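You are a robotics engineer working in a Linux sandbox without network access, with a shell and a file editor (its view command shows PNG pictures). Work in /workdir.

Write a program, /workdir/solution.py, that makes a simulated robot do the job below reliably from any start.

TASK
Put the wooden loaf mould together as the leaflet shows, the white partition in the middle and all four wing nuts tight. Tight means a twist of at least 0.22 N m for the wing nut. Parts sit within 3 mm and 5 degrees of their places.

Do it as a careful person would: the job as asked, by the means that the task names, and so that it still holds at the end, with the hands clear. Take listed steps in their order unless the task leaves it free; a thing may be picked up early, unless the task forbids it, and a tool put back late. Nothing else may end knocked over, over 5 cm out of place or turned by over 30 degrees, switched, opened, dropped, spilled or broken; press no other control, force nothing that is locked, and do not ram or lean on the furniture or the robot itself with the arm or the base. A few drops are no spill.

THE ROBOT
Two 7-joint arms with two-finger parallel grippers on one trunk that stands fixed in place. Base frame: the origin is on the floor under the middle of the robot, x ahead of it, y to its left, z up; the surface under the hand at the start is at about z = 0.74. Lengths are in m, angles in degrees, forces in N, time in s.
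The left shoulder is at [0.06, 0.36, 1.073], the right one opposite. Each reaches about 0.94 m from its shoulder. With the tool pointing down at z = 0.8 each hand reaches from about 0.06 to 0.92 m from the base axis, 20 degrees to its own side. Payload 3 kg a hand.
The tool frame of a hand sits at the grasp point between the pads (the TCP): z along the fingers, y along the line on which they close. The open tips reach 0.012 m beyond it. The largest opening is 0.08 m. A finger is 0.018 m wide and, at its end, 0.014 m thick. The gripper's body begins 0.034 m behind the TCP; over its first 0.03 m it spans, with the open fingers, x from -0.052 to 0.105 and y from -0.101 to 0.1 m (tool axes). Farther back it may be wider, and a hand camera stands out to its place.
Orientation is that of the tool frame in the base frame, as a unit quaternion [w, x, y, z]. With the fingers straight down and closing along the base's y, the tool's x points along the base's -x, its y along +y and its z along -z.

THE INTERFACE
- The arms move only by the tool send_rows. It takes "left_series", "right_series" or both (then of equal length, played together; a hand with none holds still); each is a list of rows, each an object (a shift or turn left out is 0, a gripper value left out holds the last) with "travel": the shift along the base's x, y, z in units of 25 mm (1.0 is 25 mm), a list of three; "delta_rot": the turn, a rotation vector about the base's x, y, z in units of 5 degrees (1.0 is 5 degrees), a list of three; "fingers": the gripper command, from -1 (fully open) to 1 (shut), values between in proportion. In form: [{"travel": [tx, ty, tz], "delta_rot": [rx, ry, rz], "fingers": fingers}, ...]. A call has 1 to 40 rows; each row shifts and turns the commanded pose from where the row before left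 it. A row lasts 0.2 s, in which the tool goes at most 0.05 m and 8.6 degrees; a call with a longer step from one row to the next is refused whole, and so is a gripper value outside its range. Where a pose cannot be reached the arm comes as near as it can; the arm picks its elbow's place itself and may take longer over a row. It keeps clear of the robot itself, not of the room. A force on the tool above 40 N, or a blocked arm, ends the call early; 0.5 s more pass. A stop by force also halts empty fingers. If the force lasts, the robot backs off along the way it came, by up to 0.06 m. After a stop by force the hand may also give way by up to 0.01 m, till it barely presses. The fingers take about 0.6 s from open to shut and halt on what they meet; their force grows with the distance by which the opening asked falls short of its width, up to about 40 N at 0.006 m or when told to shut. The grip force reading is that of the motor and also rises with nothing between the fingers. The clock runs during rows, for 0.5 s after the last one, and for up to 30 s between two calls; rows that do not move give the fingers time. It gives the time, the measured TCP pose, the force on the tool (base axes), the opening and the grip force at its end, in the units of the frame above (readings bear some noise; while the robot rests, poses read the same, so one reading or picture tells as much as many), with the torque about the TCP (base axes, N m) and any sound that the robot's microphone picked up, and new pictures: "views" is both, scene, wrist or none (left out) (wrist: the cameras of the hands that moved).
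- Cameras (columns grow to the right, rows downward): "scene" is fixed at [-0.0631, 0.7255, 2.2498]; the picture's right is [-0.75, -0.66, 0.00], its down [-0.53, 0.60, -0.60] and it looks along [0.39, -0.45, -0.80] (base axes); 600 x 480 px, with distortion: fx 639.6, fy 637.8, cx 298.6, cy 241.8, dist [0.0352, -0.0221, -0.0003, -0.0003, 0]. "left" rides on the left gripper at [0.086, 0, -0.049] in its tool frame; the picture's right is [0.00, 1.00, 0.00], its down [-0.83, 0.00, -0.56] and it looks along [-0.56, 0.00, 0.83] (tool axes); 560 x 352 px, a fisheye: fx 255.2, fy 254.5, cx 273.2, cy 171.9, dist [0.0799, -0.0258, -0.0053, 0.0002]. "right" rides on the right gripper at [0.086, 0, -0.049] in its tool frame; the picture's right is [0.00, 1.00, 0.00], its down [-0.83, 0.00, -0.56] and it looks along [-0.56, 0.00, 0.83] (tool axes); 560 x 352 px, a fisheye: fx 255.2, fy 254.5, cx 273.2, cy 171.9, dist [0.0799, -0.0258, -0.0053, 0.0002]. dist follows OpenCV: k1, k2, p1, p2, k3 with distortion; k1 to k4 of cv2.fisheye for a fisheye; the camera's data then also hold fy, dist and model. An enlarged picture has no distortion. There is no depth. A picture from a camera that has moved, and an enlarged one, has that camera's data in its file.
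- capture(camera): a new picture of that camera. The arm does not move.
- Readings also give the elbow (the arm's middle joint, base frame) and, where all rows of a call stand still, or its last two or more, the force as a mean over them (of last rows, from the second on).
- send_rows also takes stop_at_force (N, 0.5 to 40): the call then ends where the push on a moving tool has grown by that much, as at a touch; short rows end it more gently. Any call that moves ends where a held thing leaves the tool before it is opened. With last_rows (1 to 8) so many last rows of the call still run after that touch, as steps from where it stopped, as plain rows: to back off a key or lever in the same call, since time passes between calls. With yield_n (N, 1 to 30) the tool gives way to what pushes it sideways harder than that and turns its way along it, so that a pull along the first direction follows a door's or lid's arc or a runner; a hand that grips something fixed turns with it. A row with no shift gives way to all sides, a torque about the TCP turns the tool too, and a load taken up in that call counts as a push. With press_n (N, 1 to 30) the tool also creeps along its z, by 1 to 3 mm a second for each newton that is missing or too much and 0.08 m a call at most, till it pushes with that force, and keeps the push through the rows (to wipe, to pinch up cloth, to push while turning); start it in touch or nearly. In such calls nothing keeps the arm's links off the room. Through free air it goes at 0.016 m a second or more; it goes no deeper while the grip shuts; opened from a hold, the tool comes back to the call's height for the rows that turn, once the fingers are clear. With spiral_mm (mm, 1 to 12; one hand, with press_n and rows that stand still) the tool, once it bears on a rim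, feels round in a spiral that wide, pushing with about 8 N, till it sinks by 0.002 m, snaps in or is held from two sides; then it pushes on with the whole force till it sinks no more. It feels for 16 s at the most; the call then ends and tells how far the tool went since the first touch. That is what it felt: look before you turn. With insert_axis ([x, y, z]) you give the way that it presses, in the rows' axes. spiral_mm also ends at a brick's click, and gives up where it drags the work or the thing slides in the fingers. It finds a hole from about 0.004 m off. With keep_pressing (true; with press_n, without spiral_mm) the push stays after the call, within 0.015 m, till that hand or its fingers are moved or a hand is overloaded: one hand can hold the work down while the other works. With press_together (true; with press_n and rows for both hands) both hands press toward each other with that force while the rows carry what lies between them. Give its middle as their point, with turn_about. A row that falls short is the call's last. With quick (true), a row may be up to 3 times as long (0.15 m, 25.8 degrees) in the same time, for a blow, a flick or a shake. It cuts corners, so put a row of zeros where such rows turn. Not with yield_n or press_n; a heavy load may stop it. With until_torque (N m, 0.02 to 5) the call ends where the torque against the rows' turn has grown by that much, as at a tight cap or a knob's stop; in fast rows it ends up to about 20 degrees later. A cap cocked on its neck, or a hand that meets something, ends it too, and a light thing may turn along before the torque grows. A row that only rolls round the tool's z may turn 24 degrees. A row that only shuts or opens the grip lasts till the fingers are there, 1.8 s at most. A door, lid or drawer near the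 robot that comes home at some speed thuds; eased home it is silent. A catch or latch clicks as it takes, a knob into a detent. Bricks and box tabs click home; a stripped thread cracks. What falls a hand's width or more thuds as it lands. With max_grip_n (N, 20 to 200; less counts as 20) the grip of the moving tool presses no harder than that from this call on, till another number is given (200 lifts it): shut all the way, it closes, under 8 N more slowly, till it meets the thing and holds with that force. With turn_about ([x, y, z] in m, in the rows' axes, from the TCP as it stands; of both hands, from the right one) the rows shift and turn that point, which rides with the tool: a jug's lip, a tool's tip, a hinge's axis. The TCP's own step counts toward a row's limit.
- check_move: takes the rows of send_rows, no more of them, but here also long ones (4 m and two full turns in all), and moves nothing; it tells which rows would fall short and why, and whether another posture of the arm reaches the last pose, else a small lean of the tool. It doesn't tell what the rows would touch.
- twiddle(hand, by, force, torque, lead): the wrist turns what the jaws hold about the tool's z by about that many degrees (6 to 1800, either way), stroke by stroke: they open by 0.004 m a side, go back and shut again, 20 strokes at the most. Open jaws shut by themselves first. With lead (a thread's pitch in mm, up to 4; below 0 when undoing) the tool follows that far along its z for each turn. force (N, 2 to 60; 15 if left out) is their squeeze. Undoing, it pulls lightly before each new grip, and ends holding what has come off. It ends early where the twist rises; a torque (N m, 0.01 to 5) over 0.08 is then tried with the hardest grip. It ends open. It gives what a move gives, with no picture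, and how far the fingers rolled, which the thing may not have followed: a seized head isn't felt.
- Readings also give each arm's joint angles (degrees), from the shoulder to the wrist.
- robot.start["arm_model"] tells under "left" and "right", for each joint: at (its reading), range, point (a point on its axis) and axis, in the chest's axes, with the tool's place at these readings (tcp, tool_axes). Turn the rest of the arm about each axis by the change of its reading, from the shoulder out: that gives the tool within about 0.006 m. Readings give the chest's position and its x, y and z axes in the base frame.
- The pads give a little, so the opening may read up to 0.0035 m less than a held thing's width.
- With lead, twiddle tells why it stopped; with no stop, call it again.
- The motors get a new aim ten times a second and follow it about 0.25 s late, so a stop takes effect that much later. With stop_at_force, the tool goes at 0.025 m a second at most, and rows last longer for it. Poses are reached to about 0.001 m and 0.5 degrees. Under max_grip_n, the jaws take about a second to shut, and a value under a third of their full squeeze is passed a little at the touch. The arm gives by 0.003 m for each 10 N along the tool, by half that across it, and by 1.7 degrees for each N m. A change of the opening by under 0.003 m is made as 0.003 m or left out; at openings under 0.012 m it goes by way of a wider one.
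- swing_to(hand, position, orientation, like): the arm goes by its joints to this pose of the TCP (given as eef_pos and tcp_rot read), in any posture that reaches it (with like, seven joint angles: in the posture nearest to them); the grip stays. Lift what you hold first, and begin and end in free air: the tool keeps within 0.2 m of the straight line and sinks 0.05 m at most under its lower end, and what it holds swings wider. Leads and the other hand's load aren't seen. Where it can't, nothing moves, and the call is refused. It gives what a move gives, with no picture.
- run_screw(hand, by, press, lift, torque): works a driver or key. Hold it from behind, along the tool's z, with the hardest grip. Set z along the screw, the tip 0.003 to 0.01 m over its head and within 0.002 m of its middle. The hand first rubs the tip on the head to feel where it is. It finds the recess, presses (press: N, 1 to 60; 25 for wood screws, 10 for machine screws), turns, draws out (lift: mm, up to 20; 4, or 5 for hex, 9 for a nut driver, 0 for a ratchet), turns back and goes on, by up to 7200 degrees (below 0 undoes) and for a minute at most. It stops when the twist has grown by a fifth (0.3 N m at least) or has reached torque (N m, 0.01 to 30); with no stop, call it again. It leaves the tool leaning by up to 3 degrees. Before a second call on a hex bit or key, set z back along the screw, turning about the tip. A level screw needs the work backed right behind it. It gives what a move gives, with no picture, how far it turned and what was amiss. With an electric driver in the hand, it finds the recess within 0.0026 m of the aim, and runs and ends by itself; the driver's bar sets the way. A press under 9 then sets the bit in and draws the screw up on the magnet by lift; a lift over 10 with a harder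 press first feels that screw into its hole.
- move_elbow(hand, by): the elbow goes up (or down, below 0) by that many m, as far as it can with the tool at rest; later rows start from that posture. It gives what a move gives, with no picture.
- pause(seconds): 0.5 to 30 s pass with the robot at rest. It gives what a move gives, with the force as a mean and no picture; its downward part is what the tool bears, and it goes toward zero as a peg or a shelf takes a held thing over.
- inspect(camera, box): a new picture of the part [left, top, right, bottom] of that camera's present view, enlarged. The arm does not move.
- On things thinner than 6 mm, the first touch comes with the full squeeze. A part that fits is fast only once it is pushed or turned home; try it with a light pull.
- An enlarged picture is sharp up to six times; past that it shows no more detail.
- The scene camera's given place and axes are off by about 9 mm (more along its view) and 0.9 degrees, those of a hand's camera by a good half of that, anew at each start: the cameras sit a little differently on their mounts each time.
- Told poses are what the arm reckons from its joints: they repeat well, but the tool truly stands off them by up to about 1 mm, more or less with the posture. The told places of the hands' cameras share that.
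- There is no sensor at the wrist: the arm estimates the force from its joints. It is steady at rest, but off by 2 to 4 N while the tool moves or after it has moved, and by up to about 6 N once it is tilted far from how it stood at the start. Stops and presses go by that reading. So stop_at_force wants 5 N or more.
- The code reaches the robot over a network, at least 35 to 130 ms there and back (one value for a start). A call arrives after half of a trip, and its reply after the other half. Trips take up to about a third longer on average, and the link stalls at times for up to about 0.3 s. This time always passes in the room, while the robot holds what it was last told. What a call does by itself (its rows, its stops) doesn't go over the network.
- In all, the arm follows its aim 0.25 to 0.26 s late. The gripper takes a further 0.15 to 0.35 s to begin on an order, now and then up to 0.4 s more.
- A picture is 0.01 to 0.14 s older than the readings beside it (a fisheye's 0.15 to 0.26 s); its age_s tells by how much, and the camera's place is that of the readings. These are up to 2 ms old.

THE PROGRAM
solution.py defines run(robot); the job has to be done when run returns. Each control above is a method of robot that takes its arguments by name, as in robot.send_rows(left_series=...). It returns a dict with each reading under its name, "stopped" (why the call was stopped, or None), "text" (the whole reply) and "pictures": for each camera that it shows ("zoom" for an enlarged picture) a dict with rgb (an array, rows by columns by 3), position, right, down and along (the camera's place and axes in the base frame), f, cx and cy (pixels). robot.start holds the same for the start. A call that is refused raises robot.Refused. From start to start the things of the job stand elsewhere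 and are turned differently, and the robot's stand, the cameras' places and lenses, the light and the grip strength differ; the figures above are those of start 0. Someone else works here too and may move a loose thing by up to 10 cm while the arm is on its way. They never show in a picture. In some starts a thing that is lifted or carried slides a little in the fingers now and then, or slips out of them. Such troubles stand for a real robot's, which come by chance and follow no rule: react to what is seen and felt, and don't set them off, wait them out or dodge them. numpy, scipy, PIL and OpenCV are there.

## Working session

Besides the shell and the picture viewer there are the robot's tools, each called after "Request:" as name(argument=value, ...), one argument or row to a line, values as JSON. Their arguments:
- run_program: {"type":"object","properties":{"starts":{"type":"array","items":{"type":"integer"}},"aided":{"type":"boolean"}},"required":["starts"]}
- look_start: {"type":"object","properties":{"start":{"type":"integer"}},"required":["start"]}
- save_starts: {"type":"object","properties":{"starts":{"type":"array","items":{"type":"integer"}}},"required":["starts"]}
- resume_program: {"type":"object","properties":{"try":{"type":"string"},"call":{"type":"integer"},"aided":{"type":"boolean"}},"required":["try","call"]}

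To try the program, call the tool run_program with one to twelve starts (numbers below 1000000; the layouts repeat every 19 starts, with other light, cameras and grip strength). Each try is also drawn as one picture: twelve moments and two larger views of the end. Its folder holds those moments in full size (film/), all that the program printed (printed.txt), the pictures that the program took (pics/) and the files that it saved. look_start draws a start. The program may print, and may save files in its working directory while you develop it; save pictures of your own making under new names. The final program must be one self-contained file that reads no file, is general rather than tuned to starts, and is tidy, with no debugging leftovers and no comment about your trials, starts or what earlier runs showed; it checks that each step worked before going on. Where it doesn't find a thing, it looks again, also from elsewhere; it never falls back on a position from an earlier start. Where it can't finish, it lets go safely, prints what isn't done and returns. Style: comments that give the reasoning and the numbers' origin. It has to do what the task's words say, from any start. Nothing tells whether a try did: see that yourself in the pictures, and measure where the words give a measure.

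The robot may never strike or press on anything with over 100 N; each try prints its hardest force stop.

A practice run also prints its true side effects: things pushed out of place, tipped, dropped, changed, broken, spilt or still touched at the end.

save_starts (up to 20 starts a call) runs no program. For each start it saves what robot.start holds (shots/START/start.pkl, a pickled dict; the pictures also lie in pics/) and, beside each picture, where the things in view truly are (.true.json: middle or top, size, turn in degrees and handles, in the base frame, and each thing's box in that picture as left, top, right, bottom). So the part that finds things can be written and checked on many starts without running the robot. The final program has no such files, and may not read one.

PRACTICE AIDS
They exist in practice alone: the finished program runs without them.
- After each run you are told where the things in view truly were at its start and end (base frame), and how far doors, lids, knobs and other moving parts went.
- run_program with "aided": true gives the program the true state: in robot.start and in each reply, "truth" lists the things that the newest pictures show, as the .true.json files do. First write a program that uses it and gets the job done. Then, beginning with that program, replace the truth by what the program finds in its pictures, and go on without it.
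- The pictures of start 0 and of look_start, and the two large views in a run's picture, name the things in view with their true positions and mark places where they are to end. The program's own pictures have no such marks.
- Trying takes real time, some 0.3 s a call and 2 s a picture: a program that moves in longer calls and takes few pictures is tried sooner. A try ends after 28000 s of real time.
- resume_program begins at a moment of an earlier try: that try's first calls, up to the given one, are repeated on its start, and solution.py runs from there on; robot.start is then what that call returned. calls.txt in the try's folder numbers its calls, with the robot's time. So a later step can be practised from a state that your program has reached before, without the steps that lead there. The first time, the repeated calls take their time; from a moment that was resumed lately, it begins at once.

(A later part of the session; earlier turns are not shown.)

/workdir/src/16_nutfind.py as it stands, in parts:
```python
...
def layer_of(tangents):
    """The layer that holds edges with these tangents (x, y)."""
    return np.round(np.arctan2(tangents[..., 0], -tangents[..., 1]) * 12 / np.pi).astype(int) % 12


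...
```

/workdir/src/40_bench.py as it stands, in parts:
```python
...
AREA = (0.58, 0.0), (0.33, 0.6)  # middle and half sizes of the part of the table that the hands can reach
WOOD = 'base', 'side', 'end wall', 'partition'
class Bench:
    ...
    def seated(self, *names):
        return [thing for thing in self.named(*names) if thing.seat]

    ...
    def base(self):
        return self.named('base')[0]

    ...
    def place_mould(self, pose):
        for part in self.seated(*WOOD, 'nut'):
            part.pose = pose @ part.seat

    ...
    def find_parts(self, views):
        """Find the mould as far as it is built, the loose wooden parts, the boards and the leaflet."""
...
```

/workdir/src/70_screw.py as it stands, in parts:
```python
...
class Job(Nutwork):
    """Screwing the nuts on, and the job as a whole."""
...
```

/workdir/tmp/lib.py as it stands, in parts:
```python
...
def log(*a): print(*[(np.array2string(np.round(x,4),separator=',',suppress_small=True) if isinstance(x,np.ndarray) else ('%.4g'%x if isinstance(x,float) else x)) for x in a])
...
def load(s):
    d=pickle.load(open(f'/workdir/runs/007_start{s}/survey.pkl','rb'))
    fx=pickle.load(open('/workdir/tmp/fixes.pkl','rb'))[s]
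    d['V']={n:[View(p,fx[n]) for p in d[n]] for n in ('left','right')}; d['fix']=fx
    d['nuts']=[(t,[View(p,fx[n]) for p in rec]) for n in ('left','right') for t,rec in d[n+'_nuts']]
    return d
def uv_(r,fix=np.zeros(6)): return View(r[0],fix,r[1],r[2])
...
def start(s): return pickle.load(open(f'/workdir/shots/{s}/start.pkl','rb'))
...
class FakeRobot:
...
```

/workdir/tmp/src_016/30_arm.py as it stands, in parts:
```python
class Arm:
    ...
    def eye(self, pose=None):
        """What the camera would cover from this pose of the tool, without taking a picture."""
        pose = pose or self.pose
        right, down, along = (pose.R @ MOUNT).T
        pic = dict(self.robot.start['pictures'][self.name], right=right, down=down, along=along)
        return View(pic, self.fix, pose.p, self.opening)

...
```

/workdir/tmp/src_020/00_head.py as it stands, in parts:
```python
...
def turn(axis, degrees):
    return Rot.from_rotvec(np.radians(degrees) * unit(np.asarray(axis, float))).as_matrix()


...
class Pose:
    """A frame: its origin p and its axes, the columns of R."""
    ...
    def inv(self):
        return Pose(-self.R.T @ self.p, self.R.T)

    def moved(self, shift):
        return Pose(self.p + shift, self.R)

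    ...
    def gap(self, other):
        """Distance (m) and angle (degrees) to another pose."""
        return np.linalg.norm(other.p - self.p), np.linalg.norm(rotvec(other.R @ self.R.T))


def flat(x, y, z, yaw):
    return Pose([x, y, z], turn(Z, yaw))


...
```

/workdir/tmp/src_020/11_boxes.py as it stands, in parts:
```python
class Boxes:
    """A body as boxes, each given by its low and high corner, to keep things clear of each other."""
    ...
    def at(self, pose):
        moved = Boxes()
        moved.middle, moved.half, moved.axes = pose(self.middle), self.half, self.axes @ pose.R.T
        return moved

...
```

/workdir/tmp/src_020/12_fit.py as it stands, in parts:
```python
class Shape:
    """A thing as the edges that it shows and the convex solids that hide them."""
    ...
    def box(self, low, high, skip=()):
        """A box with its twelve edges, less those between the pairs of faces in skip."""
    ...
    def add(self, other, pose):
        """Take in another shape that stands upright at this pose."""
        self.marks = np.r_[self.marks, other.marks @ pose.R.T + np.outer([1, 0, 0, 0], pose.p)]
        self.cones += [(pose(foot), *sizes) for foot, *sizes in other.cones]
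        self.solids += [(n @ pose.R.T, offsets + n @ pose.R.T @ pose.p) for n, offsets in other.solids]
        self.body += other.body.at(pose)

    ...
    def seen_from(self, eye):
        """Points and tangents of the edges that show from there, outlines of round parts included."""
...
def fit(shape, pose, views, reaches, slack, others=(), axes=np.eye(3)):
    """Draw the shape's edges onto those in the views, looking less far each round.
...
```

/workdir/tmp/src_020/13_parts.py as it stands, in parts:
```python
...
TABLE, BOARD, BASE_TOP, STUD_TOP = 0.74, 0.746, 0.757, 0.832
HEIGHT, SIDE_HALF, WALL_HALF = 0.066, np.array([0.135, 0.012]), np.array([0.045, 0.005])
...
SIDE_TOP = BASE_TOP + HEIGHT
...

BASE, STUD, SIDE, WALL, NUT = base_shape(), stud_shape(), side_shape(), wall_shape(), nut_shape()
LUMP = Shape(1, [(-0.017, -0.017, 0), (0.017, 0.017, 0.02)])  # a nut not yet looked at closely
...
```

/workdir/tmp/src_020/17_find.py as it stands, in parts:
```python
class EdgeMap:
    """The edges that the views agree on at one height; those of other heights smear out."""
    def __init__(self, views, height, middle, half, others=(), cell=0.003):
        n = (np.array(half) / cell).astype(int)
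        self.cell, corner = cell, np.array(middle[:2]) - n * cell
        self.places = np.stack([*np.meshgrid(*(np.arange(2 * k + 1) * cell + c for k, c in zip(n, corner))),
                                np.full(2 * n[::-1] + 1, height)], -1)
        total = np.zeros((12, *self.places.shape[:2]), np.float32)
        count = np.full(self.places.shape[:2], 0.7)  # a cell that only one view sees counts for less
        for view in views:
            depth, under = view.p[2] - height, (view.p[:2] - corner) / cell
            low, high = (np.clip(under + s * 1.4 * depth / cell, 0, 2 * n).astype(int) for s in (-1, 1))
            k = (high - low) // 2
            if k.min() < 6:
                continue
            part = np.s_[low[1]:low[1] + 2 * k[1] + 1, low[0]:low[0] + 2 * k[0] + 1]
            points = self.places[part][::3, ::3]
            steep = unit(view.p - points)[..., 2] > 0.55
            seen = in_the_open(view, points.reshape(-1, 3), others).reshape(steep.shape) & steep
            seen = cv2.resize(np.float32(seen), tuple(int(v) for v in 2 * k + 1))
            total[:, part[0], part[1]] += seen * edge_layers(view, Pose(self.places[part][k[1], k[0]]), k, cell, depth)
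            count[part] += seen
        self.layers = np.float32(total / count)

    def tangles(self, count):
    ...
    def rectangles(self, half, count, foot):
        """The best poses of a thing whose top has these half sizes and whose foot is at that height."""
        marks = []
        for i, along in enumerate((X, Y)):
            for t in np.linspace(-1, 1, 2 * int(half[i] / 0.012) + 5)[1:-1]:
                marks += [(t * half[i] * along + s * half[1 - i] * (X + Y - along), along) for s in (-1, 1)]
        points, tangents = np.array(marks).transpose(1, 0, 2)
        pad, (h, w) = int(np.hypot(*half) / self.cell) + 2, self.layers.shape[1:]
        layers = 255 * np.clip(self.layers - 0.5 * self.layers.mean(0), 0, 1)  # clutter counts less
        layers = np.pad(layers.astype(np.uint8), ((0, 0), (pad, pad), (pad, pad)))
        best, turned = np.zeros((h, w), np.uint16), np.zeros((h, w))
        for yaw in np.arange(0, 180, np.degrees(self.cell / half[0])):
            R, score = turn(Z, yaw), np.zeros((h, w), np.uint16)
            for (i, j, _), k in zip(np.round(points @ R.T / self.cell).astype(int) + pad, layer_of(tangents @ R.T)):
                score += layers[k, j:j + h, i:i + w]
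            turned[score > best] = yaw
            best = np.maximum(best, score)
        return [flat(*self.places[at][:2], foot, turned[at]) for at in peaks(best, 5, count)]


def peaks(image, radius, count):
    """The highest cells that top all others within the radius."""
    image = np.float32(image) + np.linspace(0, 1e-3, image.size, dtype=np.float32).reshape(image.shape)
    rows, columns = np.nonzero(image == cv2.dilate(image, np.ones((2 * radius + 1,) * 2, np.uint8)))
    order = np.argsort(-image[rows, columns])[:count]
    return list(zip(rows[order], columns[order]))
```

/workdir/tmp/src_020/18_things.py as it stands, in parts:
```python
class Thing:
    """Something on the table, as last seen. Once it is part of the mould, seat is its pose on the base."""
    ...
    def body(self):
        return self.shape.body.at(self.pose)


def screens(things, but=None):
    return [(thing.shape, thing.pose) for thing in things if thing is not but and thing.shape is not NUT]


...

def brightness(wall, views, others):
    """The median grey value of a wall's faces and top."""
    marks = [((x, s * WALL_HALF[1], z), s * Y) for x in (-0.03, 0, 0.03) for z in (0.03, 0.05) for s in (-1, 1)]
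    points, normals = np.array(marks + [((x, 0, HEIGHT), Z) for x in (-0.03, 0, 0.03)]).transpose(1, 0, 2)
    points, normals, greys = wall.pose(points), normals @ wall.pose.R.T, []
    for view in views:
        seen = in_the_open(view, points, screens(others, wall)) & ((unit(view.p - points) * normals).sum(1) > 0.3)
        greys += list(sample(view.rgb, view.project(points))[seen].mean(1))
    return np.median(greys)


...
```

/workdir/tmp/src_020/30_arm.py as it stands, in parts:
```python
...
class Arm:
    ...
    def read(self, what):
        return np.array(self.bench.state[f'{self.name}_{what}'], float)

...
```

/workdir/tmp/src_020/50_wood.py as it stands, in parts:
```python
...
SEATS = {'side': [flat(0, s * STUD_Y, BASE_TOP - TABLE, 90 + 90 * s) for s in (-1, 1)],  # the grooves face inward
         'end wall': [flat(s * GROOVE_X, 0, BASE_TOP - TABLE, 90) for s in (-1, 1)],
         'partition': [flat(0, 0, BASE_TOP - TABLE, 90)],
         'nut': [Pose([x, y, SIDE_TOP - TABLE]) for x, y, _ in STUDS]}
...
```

View /workdir/tmp/a.png

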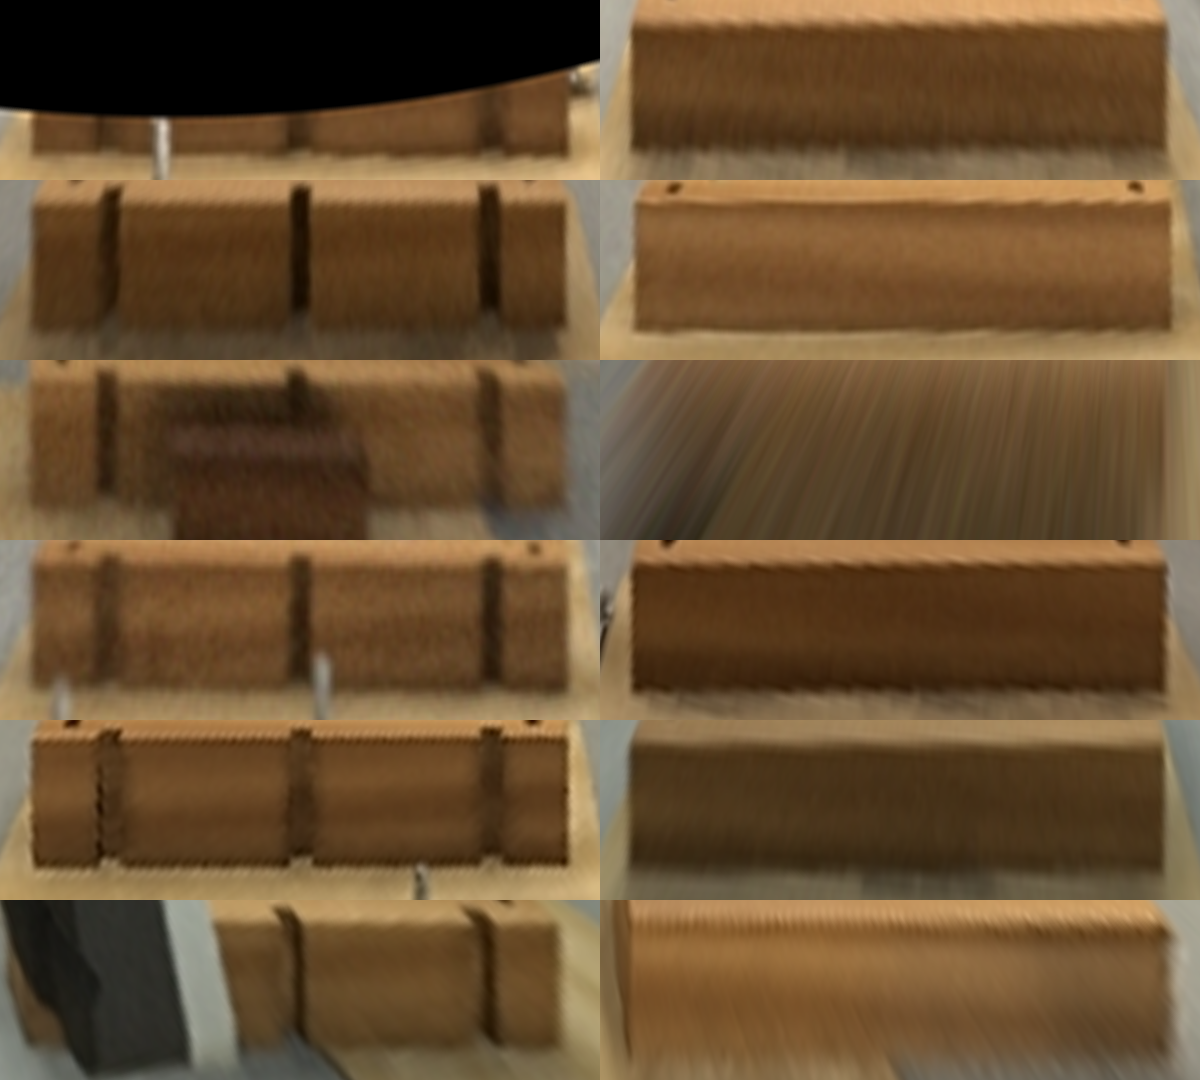

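```bash
cd /workdir; python3 - <<'EOF'
p='src/17_find.py'; s=open(p).read()
s=s.replace('''        self.layers = np.float32(total / count)
''','''        self.height, self.layers = height, np.float32(total / count)
        clear = 255 * np.clip(self.layers - 0.5 * self.layers.mean(0), 0, 1)  # clutter counts less
        self.padded = np.pad(clear.astype(np.uint8), ((0, 0), (self.PAD, self.PAD), (self.PAD, self.PAD)))
''')
s=s.replace('''those of other heights smear out."""
''','''those of other heights smear out."""
    PAD = 68  # cells; a board's corners lie 64 from its middle

''')
a=s.index("        pad, (h, w) = int(np.hypot(*half)"); b=s.index("def peaks(")
s=s[:a]+'''        return [pose.moved(foot * Z) for _, pose in scan([self], points, tangents, count, 180)]


def scan(maps, points, tangents, count, sweep):
    """The best shifts and yaws for these edges, each looked up in the map nearest to its height; with scores."""
    cell, (h, w) = maps[0].cell, maps[0].layers.shape[1:]
    nearest = [min(maps, key=lambda one: abs(one.height - z)).padded for z in points[:, 2]]
    best, turned = np.zeros((h, w), np.uint16), np.zeros((h, w))
    for yaw in np.arange(0, sweep, np.degrees(cell / np.abs(points[:, :2]).max())):
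        R, score = turn(Z, yaw), np.zeros((h, w), np.uint16)
        cells = np.round(points @ R.T / cell).astype(int) + EdgeMap.PAD
        for layers, (i, j, _), k in zip(nearest, cells, layer_of(tangents @ R.T)):
            score += layers[k, j:j + h, i:i + w]
        turned[score > best] = yaw
        best = np.maximum(best, score)
    return [(best[at] / len(points), flat(*maps[0].places[at][:2], 0, turned[at])) for at in peaks(best, 5, count)]


'''+s[b:]
open(p,'w').write(s)

p='src/13_parts.py'; s=open(p).read()
s=s.replace('''BASE, STUD, SIDE, WALL, NUT =''','''def all_round(shape):
    """A side or wall with the edges of its foot too, which show once it has fallen over."""
    whole, foot = Shape(1), shape.marks[shape.marks[:, 0, 2] > HEIGHT - 0.001]
    whole.add(shape, Pose())
    whole.marks = np.r_[whole.marks, foot * [1, 1, -1] + np.outer([HEIGHT, 0, 0, 0], Z)]
    return whole


BASE, STUD, SIDE, WALL, NUT =''')
s=s.replace('''LUMP = ''','''WHOLE = {shape: all_round(shape) for shape in (SIDE, WALL)}
MIDDLE = HEIGHT / 2 * Z
LUMP = ''')
open(p,'w').write(s)

p='src/18_things.py'; s=open(p).read()
s=s.replace('''def brightness(''','''def resting(shape, R, floor):
    """The pose of a side or wall in this attitude, with its middle above the origin and its lowest edge on the floor."""
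    return Pose((floor + np.abs(R[2]) @ shape.body.half[0]) * Z - R @ MIDDLE, R)


def flipped(pose, axis):
    """A side or wall turned over about one of its own axes."""
    return pose @ Pose(MIDDLE, turn(axis, 180)) @ Pose(-MIDDLE)


def fallen_guesses(shape, maps, others):
    """Poses in which a side or wall seems to lie: flat on some floor, or with one edge or end raised."""
    half, lying = shape.body.half[0], turn(X, 90)
    outline = Shape(half[0] / 8)
    outline.box(MIDDLE - half, MIDDLE + half)
    ends = np.degrees(np.arcsin(np.minimum(np.arange(0.009, 0.095, 0.009) / (2 * half[0]), 1)))
    stances = [resting(shape, lying, floor) for floor in (TABLE, BOARD, BASE_TOP, SIDE_TOP)]
    stances += [resting(shape, R, 0.744) for R in [turn(X, a) for a in (10, 22, 35, 46, 56, 65, 74, 82)]
                + [turn(Y, a) @ R for a in ends for R in ([lying, np.eye(3)] if shape is SIDE else [lying])]]
    found = []
    for stance in stances:
        points, tangents = outline.seen_from(stance.inv()(9 * Z))
        found += [(score, place @ stance) for score, place in scan(maps, stance(points), tangents @ stance.R.T, 6, 360)]
    taken = sum((other.body for other in others), Boxes())
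    found = [pose for _, pose in sorted(found, key=lambda f: -f[0]) if shape.body.at(pose).gap(taken) > -0.008]
    return found[:24]


def find_fallen(name, shape, guesses, views, others):
    """The side or wall that fits best, however it lies; a list of one or none."""
    if shape is SIDE:  # the outline doesn't tell where the grooves are
        guesses = guesses + [flipped(guess, X) for guess in guesses]
    taken, best = sum((other.body for other in others), Boxes()), Thing(name, shape, None, 0.43)
    centred = Shape(1)
    centred.add(WHOLE[shape], Pose(-MIDDLE))
    for guess in guesses:
        pose, support, count = fit(centred, guess @ Pose(MIDDLE), views, (0.006, 0.004, 0.003, 0.002, 0.0015),
                                   (0.01, 0.01, 0.01, 10, 10, 10), screens(others))
        pose = pose @ Pose(-MIDDLE)
        log('      fallen', pose(MIDDLE), pose.R[2].round(2), support, count, shape.body.at(pose).gap(taken))
        if support > best.support and count > 60 and shape.body.at(pose).gap(taken) > -0.007:
            best = Thing(name, shape, pose, support)
    return [best] if best.pose else []


def brightness(''')
open(p,'w').write(s)
EOF
cat > tmp/t52.py <<'EOF'
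exec(open('/workdir/tmp/lib.py').read())
ims=[]
for s,k in ((48,3),(50,2)):
    f=f'runs/021_start{s}/survey%d.pkl'
    V1=[uv_(r,fx) for r,fx in pickle.load(open(f%1,'rb'))]
    V=[uv_(r,fx) for r,fx in pickle.load(open(f%k,'rb'))]
    j=Job(FakeRobot(start(0))); L=log; log=lambda *a:0; t0=time.time(); j.find_parts(V1); log=L; print('find_parts',time.time()-t0)
    j.things=[t for t in j.things if t.name in('base','board')]
    for n in ('side','end wall'):
        for seat in SEATS[n]:
            t=Thing(n,SIDE if n=='side' else WALL,None); t.seat=seat; j.things.append(t)
    j.place_mould(j.base.pose)
    t0=time.time()
    maps=[EdgeMap(V,h,*AREA) for h in np.arange(0.748,0.85,0.007)]; t1=time.time()
    others=j.seated(*WOOD)
    G=fallen_guesses(WALL,maps,others); t2=time.time()
    r=find_fallen('end wall',WALL,G,V,others); t3=time.time()
    print(t1-t0,t2-t1,t3-t2,r[0].pose(MIDDLE),r[0].support)
    t0=time.time(); G=fallen_guesses(SIDE,maps,others); t1=time.time(); r=find_fallen('side',SIDE,G[:6],V,others); print(t1-t0,time.time()-t1)
EOF
python3 tmp/t52.py
```

```text
find_parts 20.52923822402954
      fallen [ 0.6165,-0.2807, 0.7509] [-0., 1.,-0.] 0.7071 938 0.03
      fallen [ 0.6165,-0.2807, 0.7509] [-0., 1., 0.] 0.7107 932 0.03
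      fallen [ 0.6165,-0.2807, 0.7509] [0.,1.,0.] 0.7027 932 0.03
      fallen [ 0.6166,-0.2807, 0.751 ] [-0., 1., 0.] 0.7026 929 0.03
      fallen [ 0.6165,-0.2807, 0.751 ] [0.,1.,0.] 0.707 931 0.03
      fallen [ 0.6165,-0.2807, 0.7509] [-0., 1.,-0.] 0.7098 940 0.03
      fallen [ 0.8728,-0.1327, 0.7881] [-1.  ,-0.01,-0.  ] 0.3252 761 0.03
      fallen [ 0.873 ,-0.2653, 0.7912] [-1.  , 0.03,-0.  ] 0.255 793 0.03
      fallen [ 0.8744,-0.2487, 0.787 ] [-1.  ,-0.04, 0.01] 0.2857 794 0.03
      fallen [ 0.8178,-0.2618, 0.7781] [0.05,0.25,0.97] 0.2362 1082 0.03
      fallen [ 0.8577,-0.3073, 0.7837] [-0.77, 0.64,-0.04] 0.3834 767 0.03
      fallen [ 0.6167,-0.2805, 0.7516] [-0.03, 1.  , 0.02] 0.6755 936 0.03
      fallen [ 0.6168,-0.2809, 0.7538] [-0.1 , 0.99,-0.01] 0.5634 957 0.03
      fallen [ 0.8577,-0.2357, 0.7828] [-0.81, 0.58,-0.02] 0.4419 853 0.03
      fallen [ 0.6166,-0.2807, 0.7509] [0.,1.,0.] 0.7028 931 0.03
      fallen [ 0.6167,-0.2805, 0.7569] [0.01,0.98,0.19] 0.5323 1008 0.03
      fallen [ 0.8607,-0.236 , 0.7884] [-0.89, 0.46, 0.  ] 0.4542 858 0.03
      fallen [ 0.8743,-0.1044, 0.7801] [-0.06, 0.2 , 0.98] 0.3279 803 0.03
      fallen [ 0.8453,-0.2965, 0.8228] [-0.05, 1.  ,-0.05] 0.3437 699 0.03
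      fallen [ 0.8597,-0.3075, 0.7887] [-0.89, 0.46, 0.  ] 0.4601 762 0.03
      fallen [ 0.8438,-0.2803, 0.8245] [-0.01, 1.  ,-0.04] 0.3386 750 0.03
      fallen [0.6851,0.1819,0.7397] [-0.02, 1.  ,-0.05] 0.3811 1097 0.03
      fallen [ 0.8841,-0.2696, 0.7808] [0.01,0.35,0.94] 0.3716 790 0.03
      fallen [ 0.6161,-0.2814, 0.7625] [-0.3 , 0.95,-0.01] 0.3582 1022 0.03
27.986443281173706 1.3582687377929688 2.1903059482574463 [ 0.61651857 -0.28070326  0.7509204 ] 0.7107103155134482
      fallen [ 0.814 ,-0.1744, 0.7767] [-0.02, 0.2 , 0.98] 0.1756 1975 0.03
      fallen [ 0.8143,-0.2101, 0.777 ] [-0.03, 0.21, 0.98] 0.1643 1956 0.03
      fallen [0.4006,0.174 ,0.7769] [-0.01, 0.23, 0.97] 0.1634 2082 0.03
      fallen [0.4002,0.1966,0.7756] [-0.01, 0.23, 0.97] 0.1675 2071 0.03
      fallen [ 0.5459,-0.0484, 0.7779] [-0.04,-0.03, 1.  ] 0.2159 1880 -0.006615
      fallen [ 0.546 ,-0.0518, 0.783 ] [-0.09,-0.02, 1.  ] 0.2241 1957 -0.006416
      fallen [ 0.8139,-0.1751, 0.7773] [-0.  ,-0.2 ,-0.98] 0.1685 2232 0.03
      fallen [ 0.8131,-0.2093, 0.7784] [-0.02,-0.19,-0.98] 0.1637 2186 0.03
      fallen [0.4009,0.1743,0.778 ] [-0.01,-0.24,-0.97] 0.1674 2159 0.03
      fallen [0.4008,0.1964,0.7774] [-0.01,-0.24,-0.97] 0.172 2136 0.03
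      fallen [ 0.5461,-0.0479, 0.7771] [-0.05, 0.04,-1.  ] 0.2034 1786 -0.007419
      fallen [ 0.5458,-0.0502, 0.7823] [-0.09, 0.01,-1.  ] 0.2172 1859 -0.0061
4.627572059631348 2.1158254146575928
find_parts 21.37335968017578
      fallen [ 0.6801,-0.1828, 0.7505] [-0.01, 1.  , 0.  ] 0.7799 1087 0.03
      fallen [ 0.6801,-0.1828, 0.7505] [ 0.01, 1.  ,-0.  ] 0.7833 1087 0.03
      fallen [ 0.6801,-0.1827, 0.7505] [ 0.01, 1.  ,-0.  ] 0.7814 1086 0.03
      fallen [ 0.6801,-0.1828, 0.7505] [-0.01, 1.  , 0.  ] 0.779 1085 0.03
      fallen [ 0.6801,-0.1829, 0.7513] [-0.02, 1.  , 0.  ] 0.6922 1072 0.03
      fallen [ 0.6797,-0.1826, 0.755 ] [0.  ,0.99,0.14] 0.5895 1078 0.03
      fallen [ 0.8799,-0.0376, 0.7841] [-1.  , 0.09, 0.03] 0.3058 1198 0.03
      fallen [ 0.8767,-0.0592, 0.7842] [-1.  , 0.09, 0.02] 0.3082 1163 0.03
      fallen [0.8927,0.0917,0.7884] [-1.  ,-0.06,-0.  ] 0.2836 1000 0.03
      fallen [ 0.6803,-0.1828, 0.7542] [-0.11, 0.99, 0.  ] 0.6025 1134 0.03
      fallen [ 0.6797,-0.1826, 0.7554] [-0.  , 0.99, 0.15] 0.5847 1080 0.03
      fallen [ 0.6793,-0.1834, 0.7566] [ 0.1 , 0.99,-0.02] 0.4898 1076 0.03
      fallen [ 0.8206,-0.0301, 0.778 ] [0.04,0.23,0.97] 0.2426 1166 0.03
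      fallen [ 0.876 ,-0.0396, 0.7836] [-0.03, 0.11, 0.99] 0.3137 1169 0.03
      fallen [ 0.8525,-0.0729, 0.7866] [-0.8 , 0.6 , 0.05] 0.4634 1125 0.03
      fallen [ 0.8641,-0.0034, 0.7854] [-0.8 , 0.6 , 0.04] 0.435 1140 0.03
      fallen [ 0.881 ,-0.0459, 0.7776] [0.01,0.41,0.91] 0.2614 1146 0.03
      fallen [ 0.6774,-0.1846, 0.7687] [-0.  , 0.86, 0.51] 0.3576 982 0.03
      fallen [ 0.6805,-0.1828, 0.7603] [-0.24, 0.97, 0.02] 0.409 1173 0.03
      fallen [0.7441,0.3256,0.7419] [-0.01, 1.  ,-0.  ] 0.4109 1012 0.03
      fallen [0.7441,0.3255,0.7419] [-0.01, 1.  ,-0.  ] 0.4114 1012 0.03
      fallen [ 0.8178,-0.0338, 0.7553] [-0.01, 0.94, 0.35] 0.2505 1001 0.03
      fallen [ 0.8567,-0.0741, 0.7876] [-0.89, 0.46,-0.01] 0.4579 1164 0.03
      fallen [ 0.865 ,-0.0046, 0.7887] [-0.9 , 0.43,-0.01] 0.4265 1164 0.03
29.119128227233887 1.4682221412658691 2.5927724838256836 [ 0.68013001 -0.18276596  0.75047875] 0.7832562507357151
      fallen [0.3988,0.2499,0.7787] [-0.  , 0.22, 0.98] 0.1642 1619 0.03
      fallen [0.3982,0.2717,0.7767] [-0.  , 0.2 , 0.98] 0.1592 1599 0.03
      fallen [0.399 ,0.1876,0.7794] [-0.  , 0.22, 0.98] 0.151 1833 0.03
      fallen [0.3983,0.1567,0.7771] [-0.  , 0.2 , 0.98] 0.1493 1938 0.03
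      fallen [0.3984,0.1252,0.7772] [-0.  , 0.2 , 0.98] 0.1368 2012 0.03
      fallen [0.5769,0.0749,0.7921] [-0.13, 0.06, 0.99] 0.1881 1635 -0.01168
      fallen [0.3978,0.2511,0.7752] [-0.01,-0.19,-0.98] 0.1655 1717 0.03
      fallen [0.3984,0.2705,0.7771] [ 0.  ,-0.21,-0.98] 0.1623 1664 0.03
      fallen [0.3989,0.1898,0.779 ] [-0.  ,-0.21,-0.98] 0.1565 1878 0.03
      fallen [0.3983,0.1568,0.7769] [-0.  ,-0.2 ,-0.98] 0.1596 2006 0.03
      fallen [0.3982,0.1254,0.7767] [-0.01,-0.2 ,-0.98] 0.1498 2065 0.03
      fallen [0.575 ,0.0745,0.7928] [-0.13,-0.01,-0.99] 0.1629 1757 -0.008484
5.209546804428101 1.9992365837097168
```

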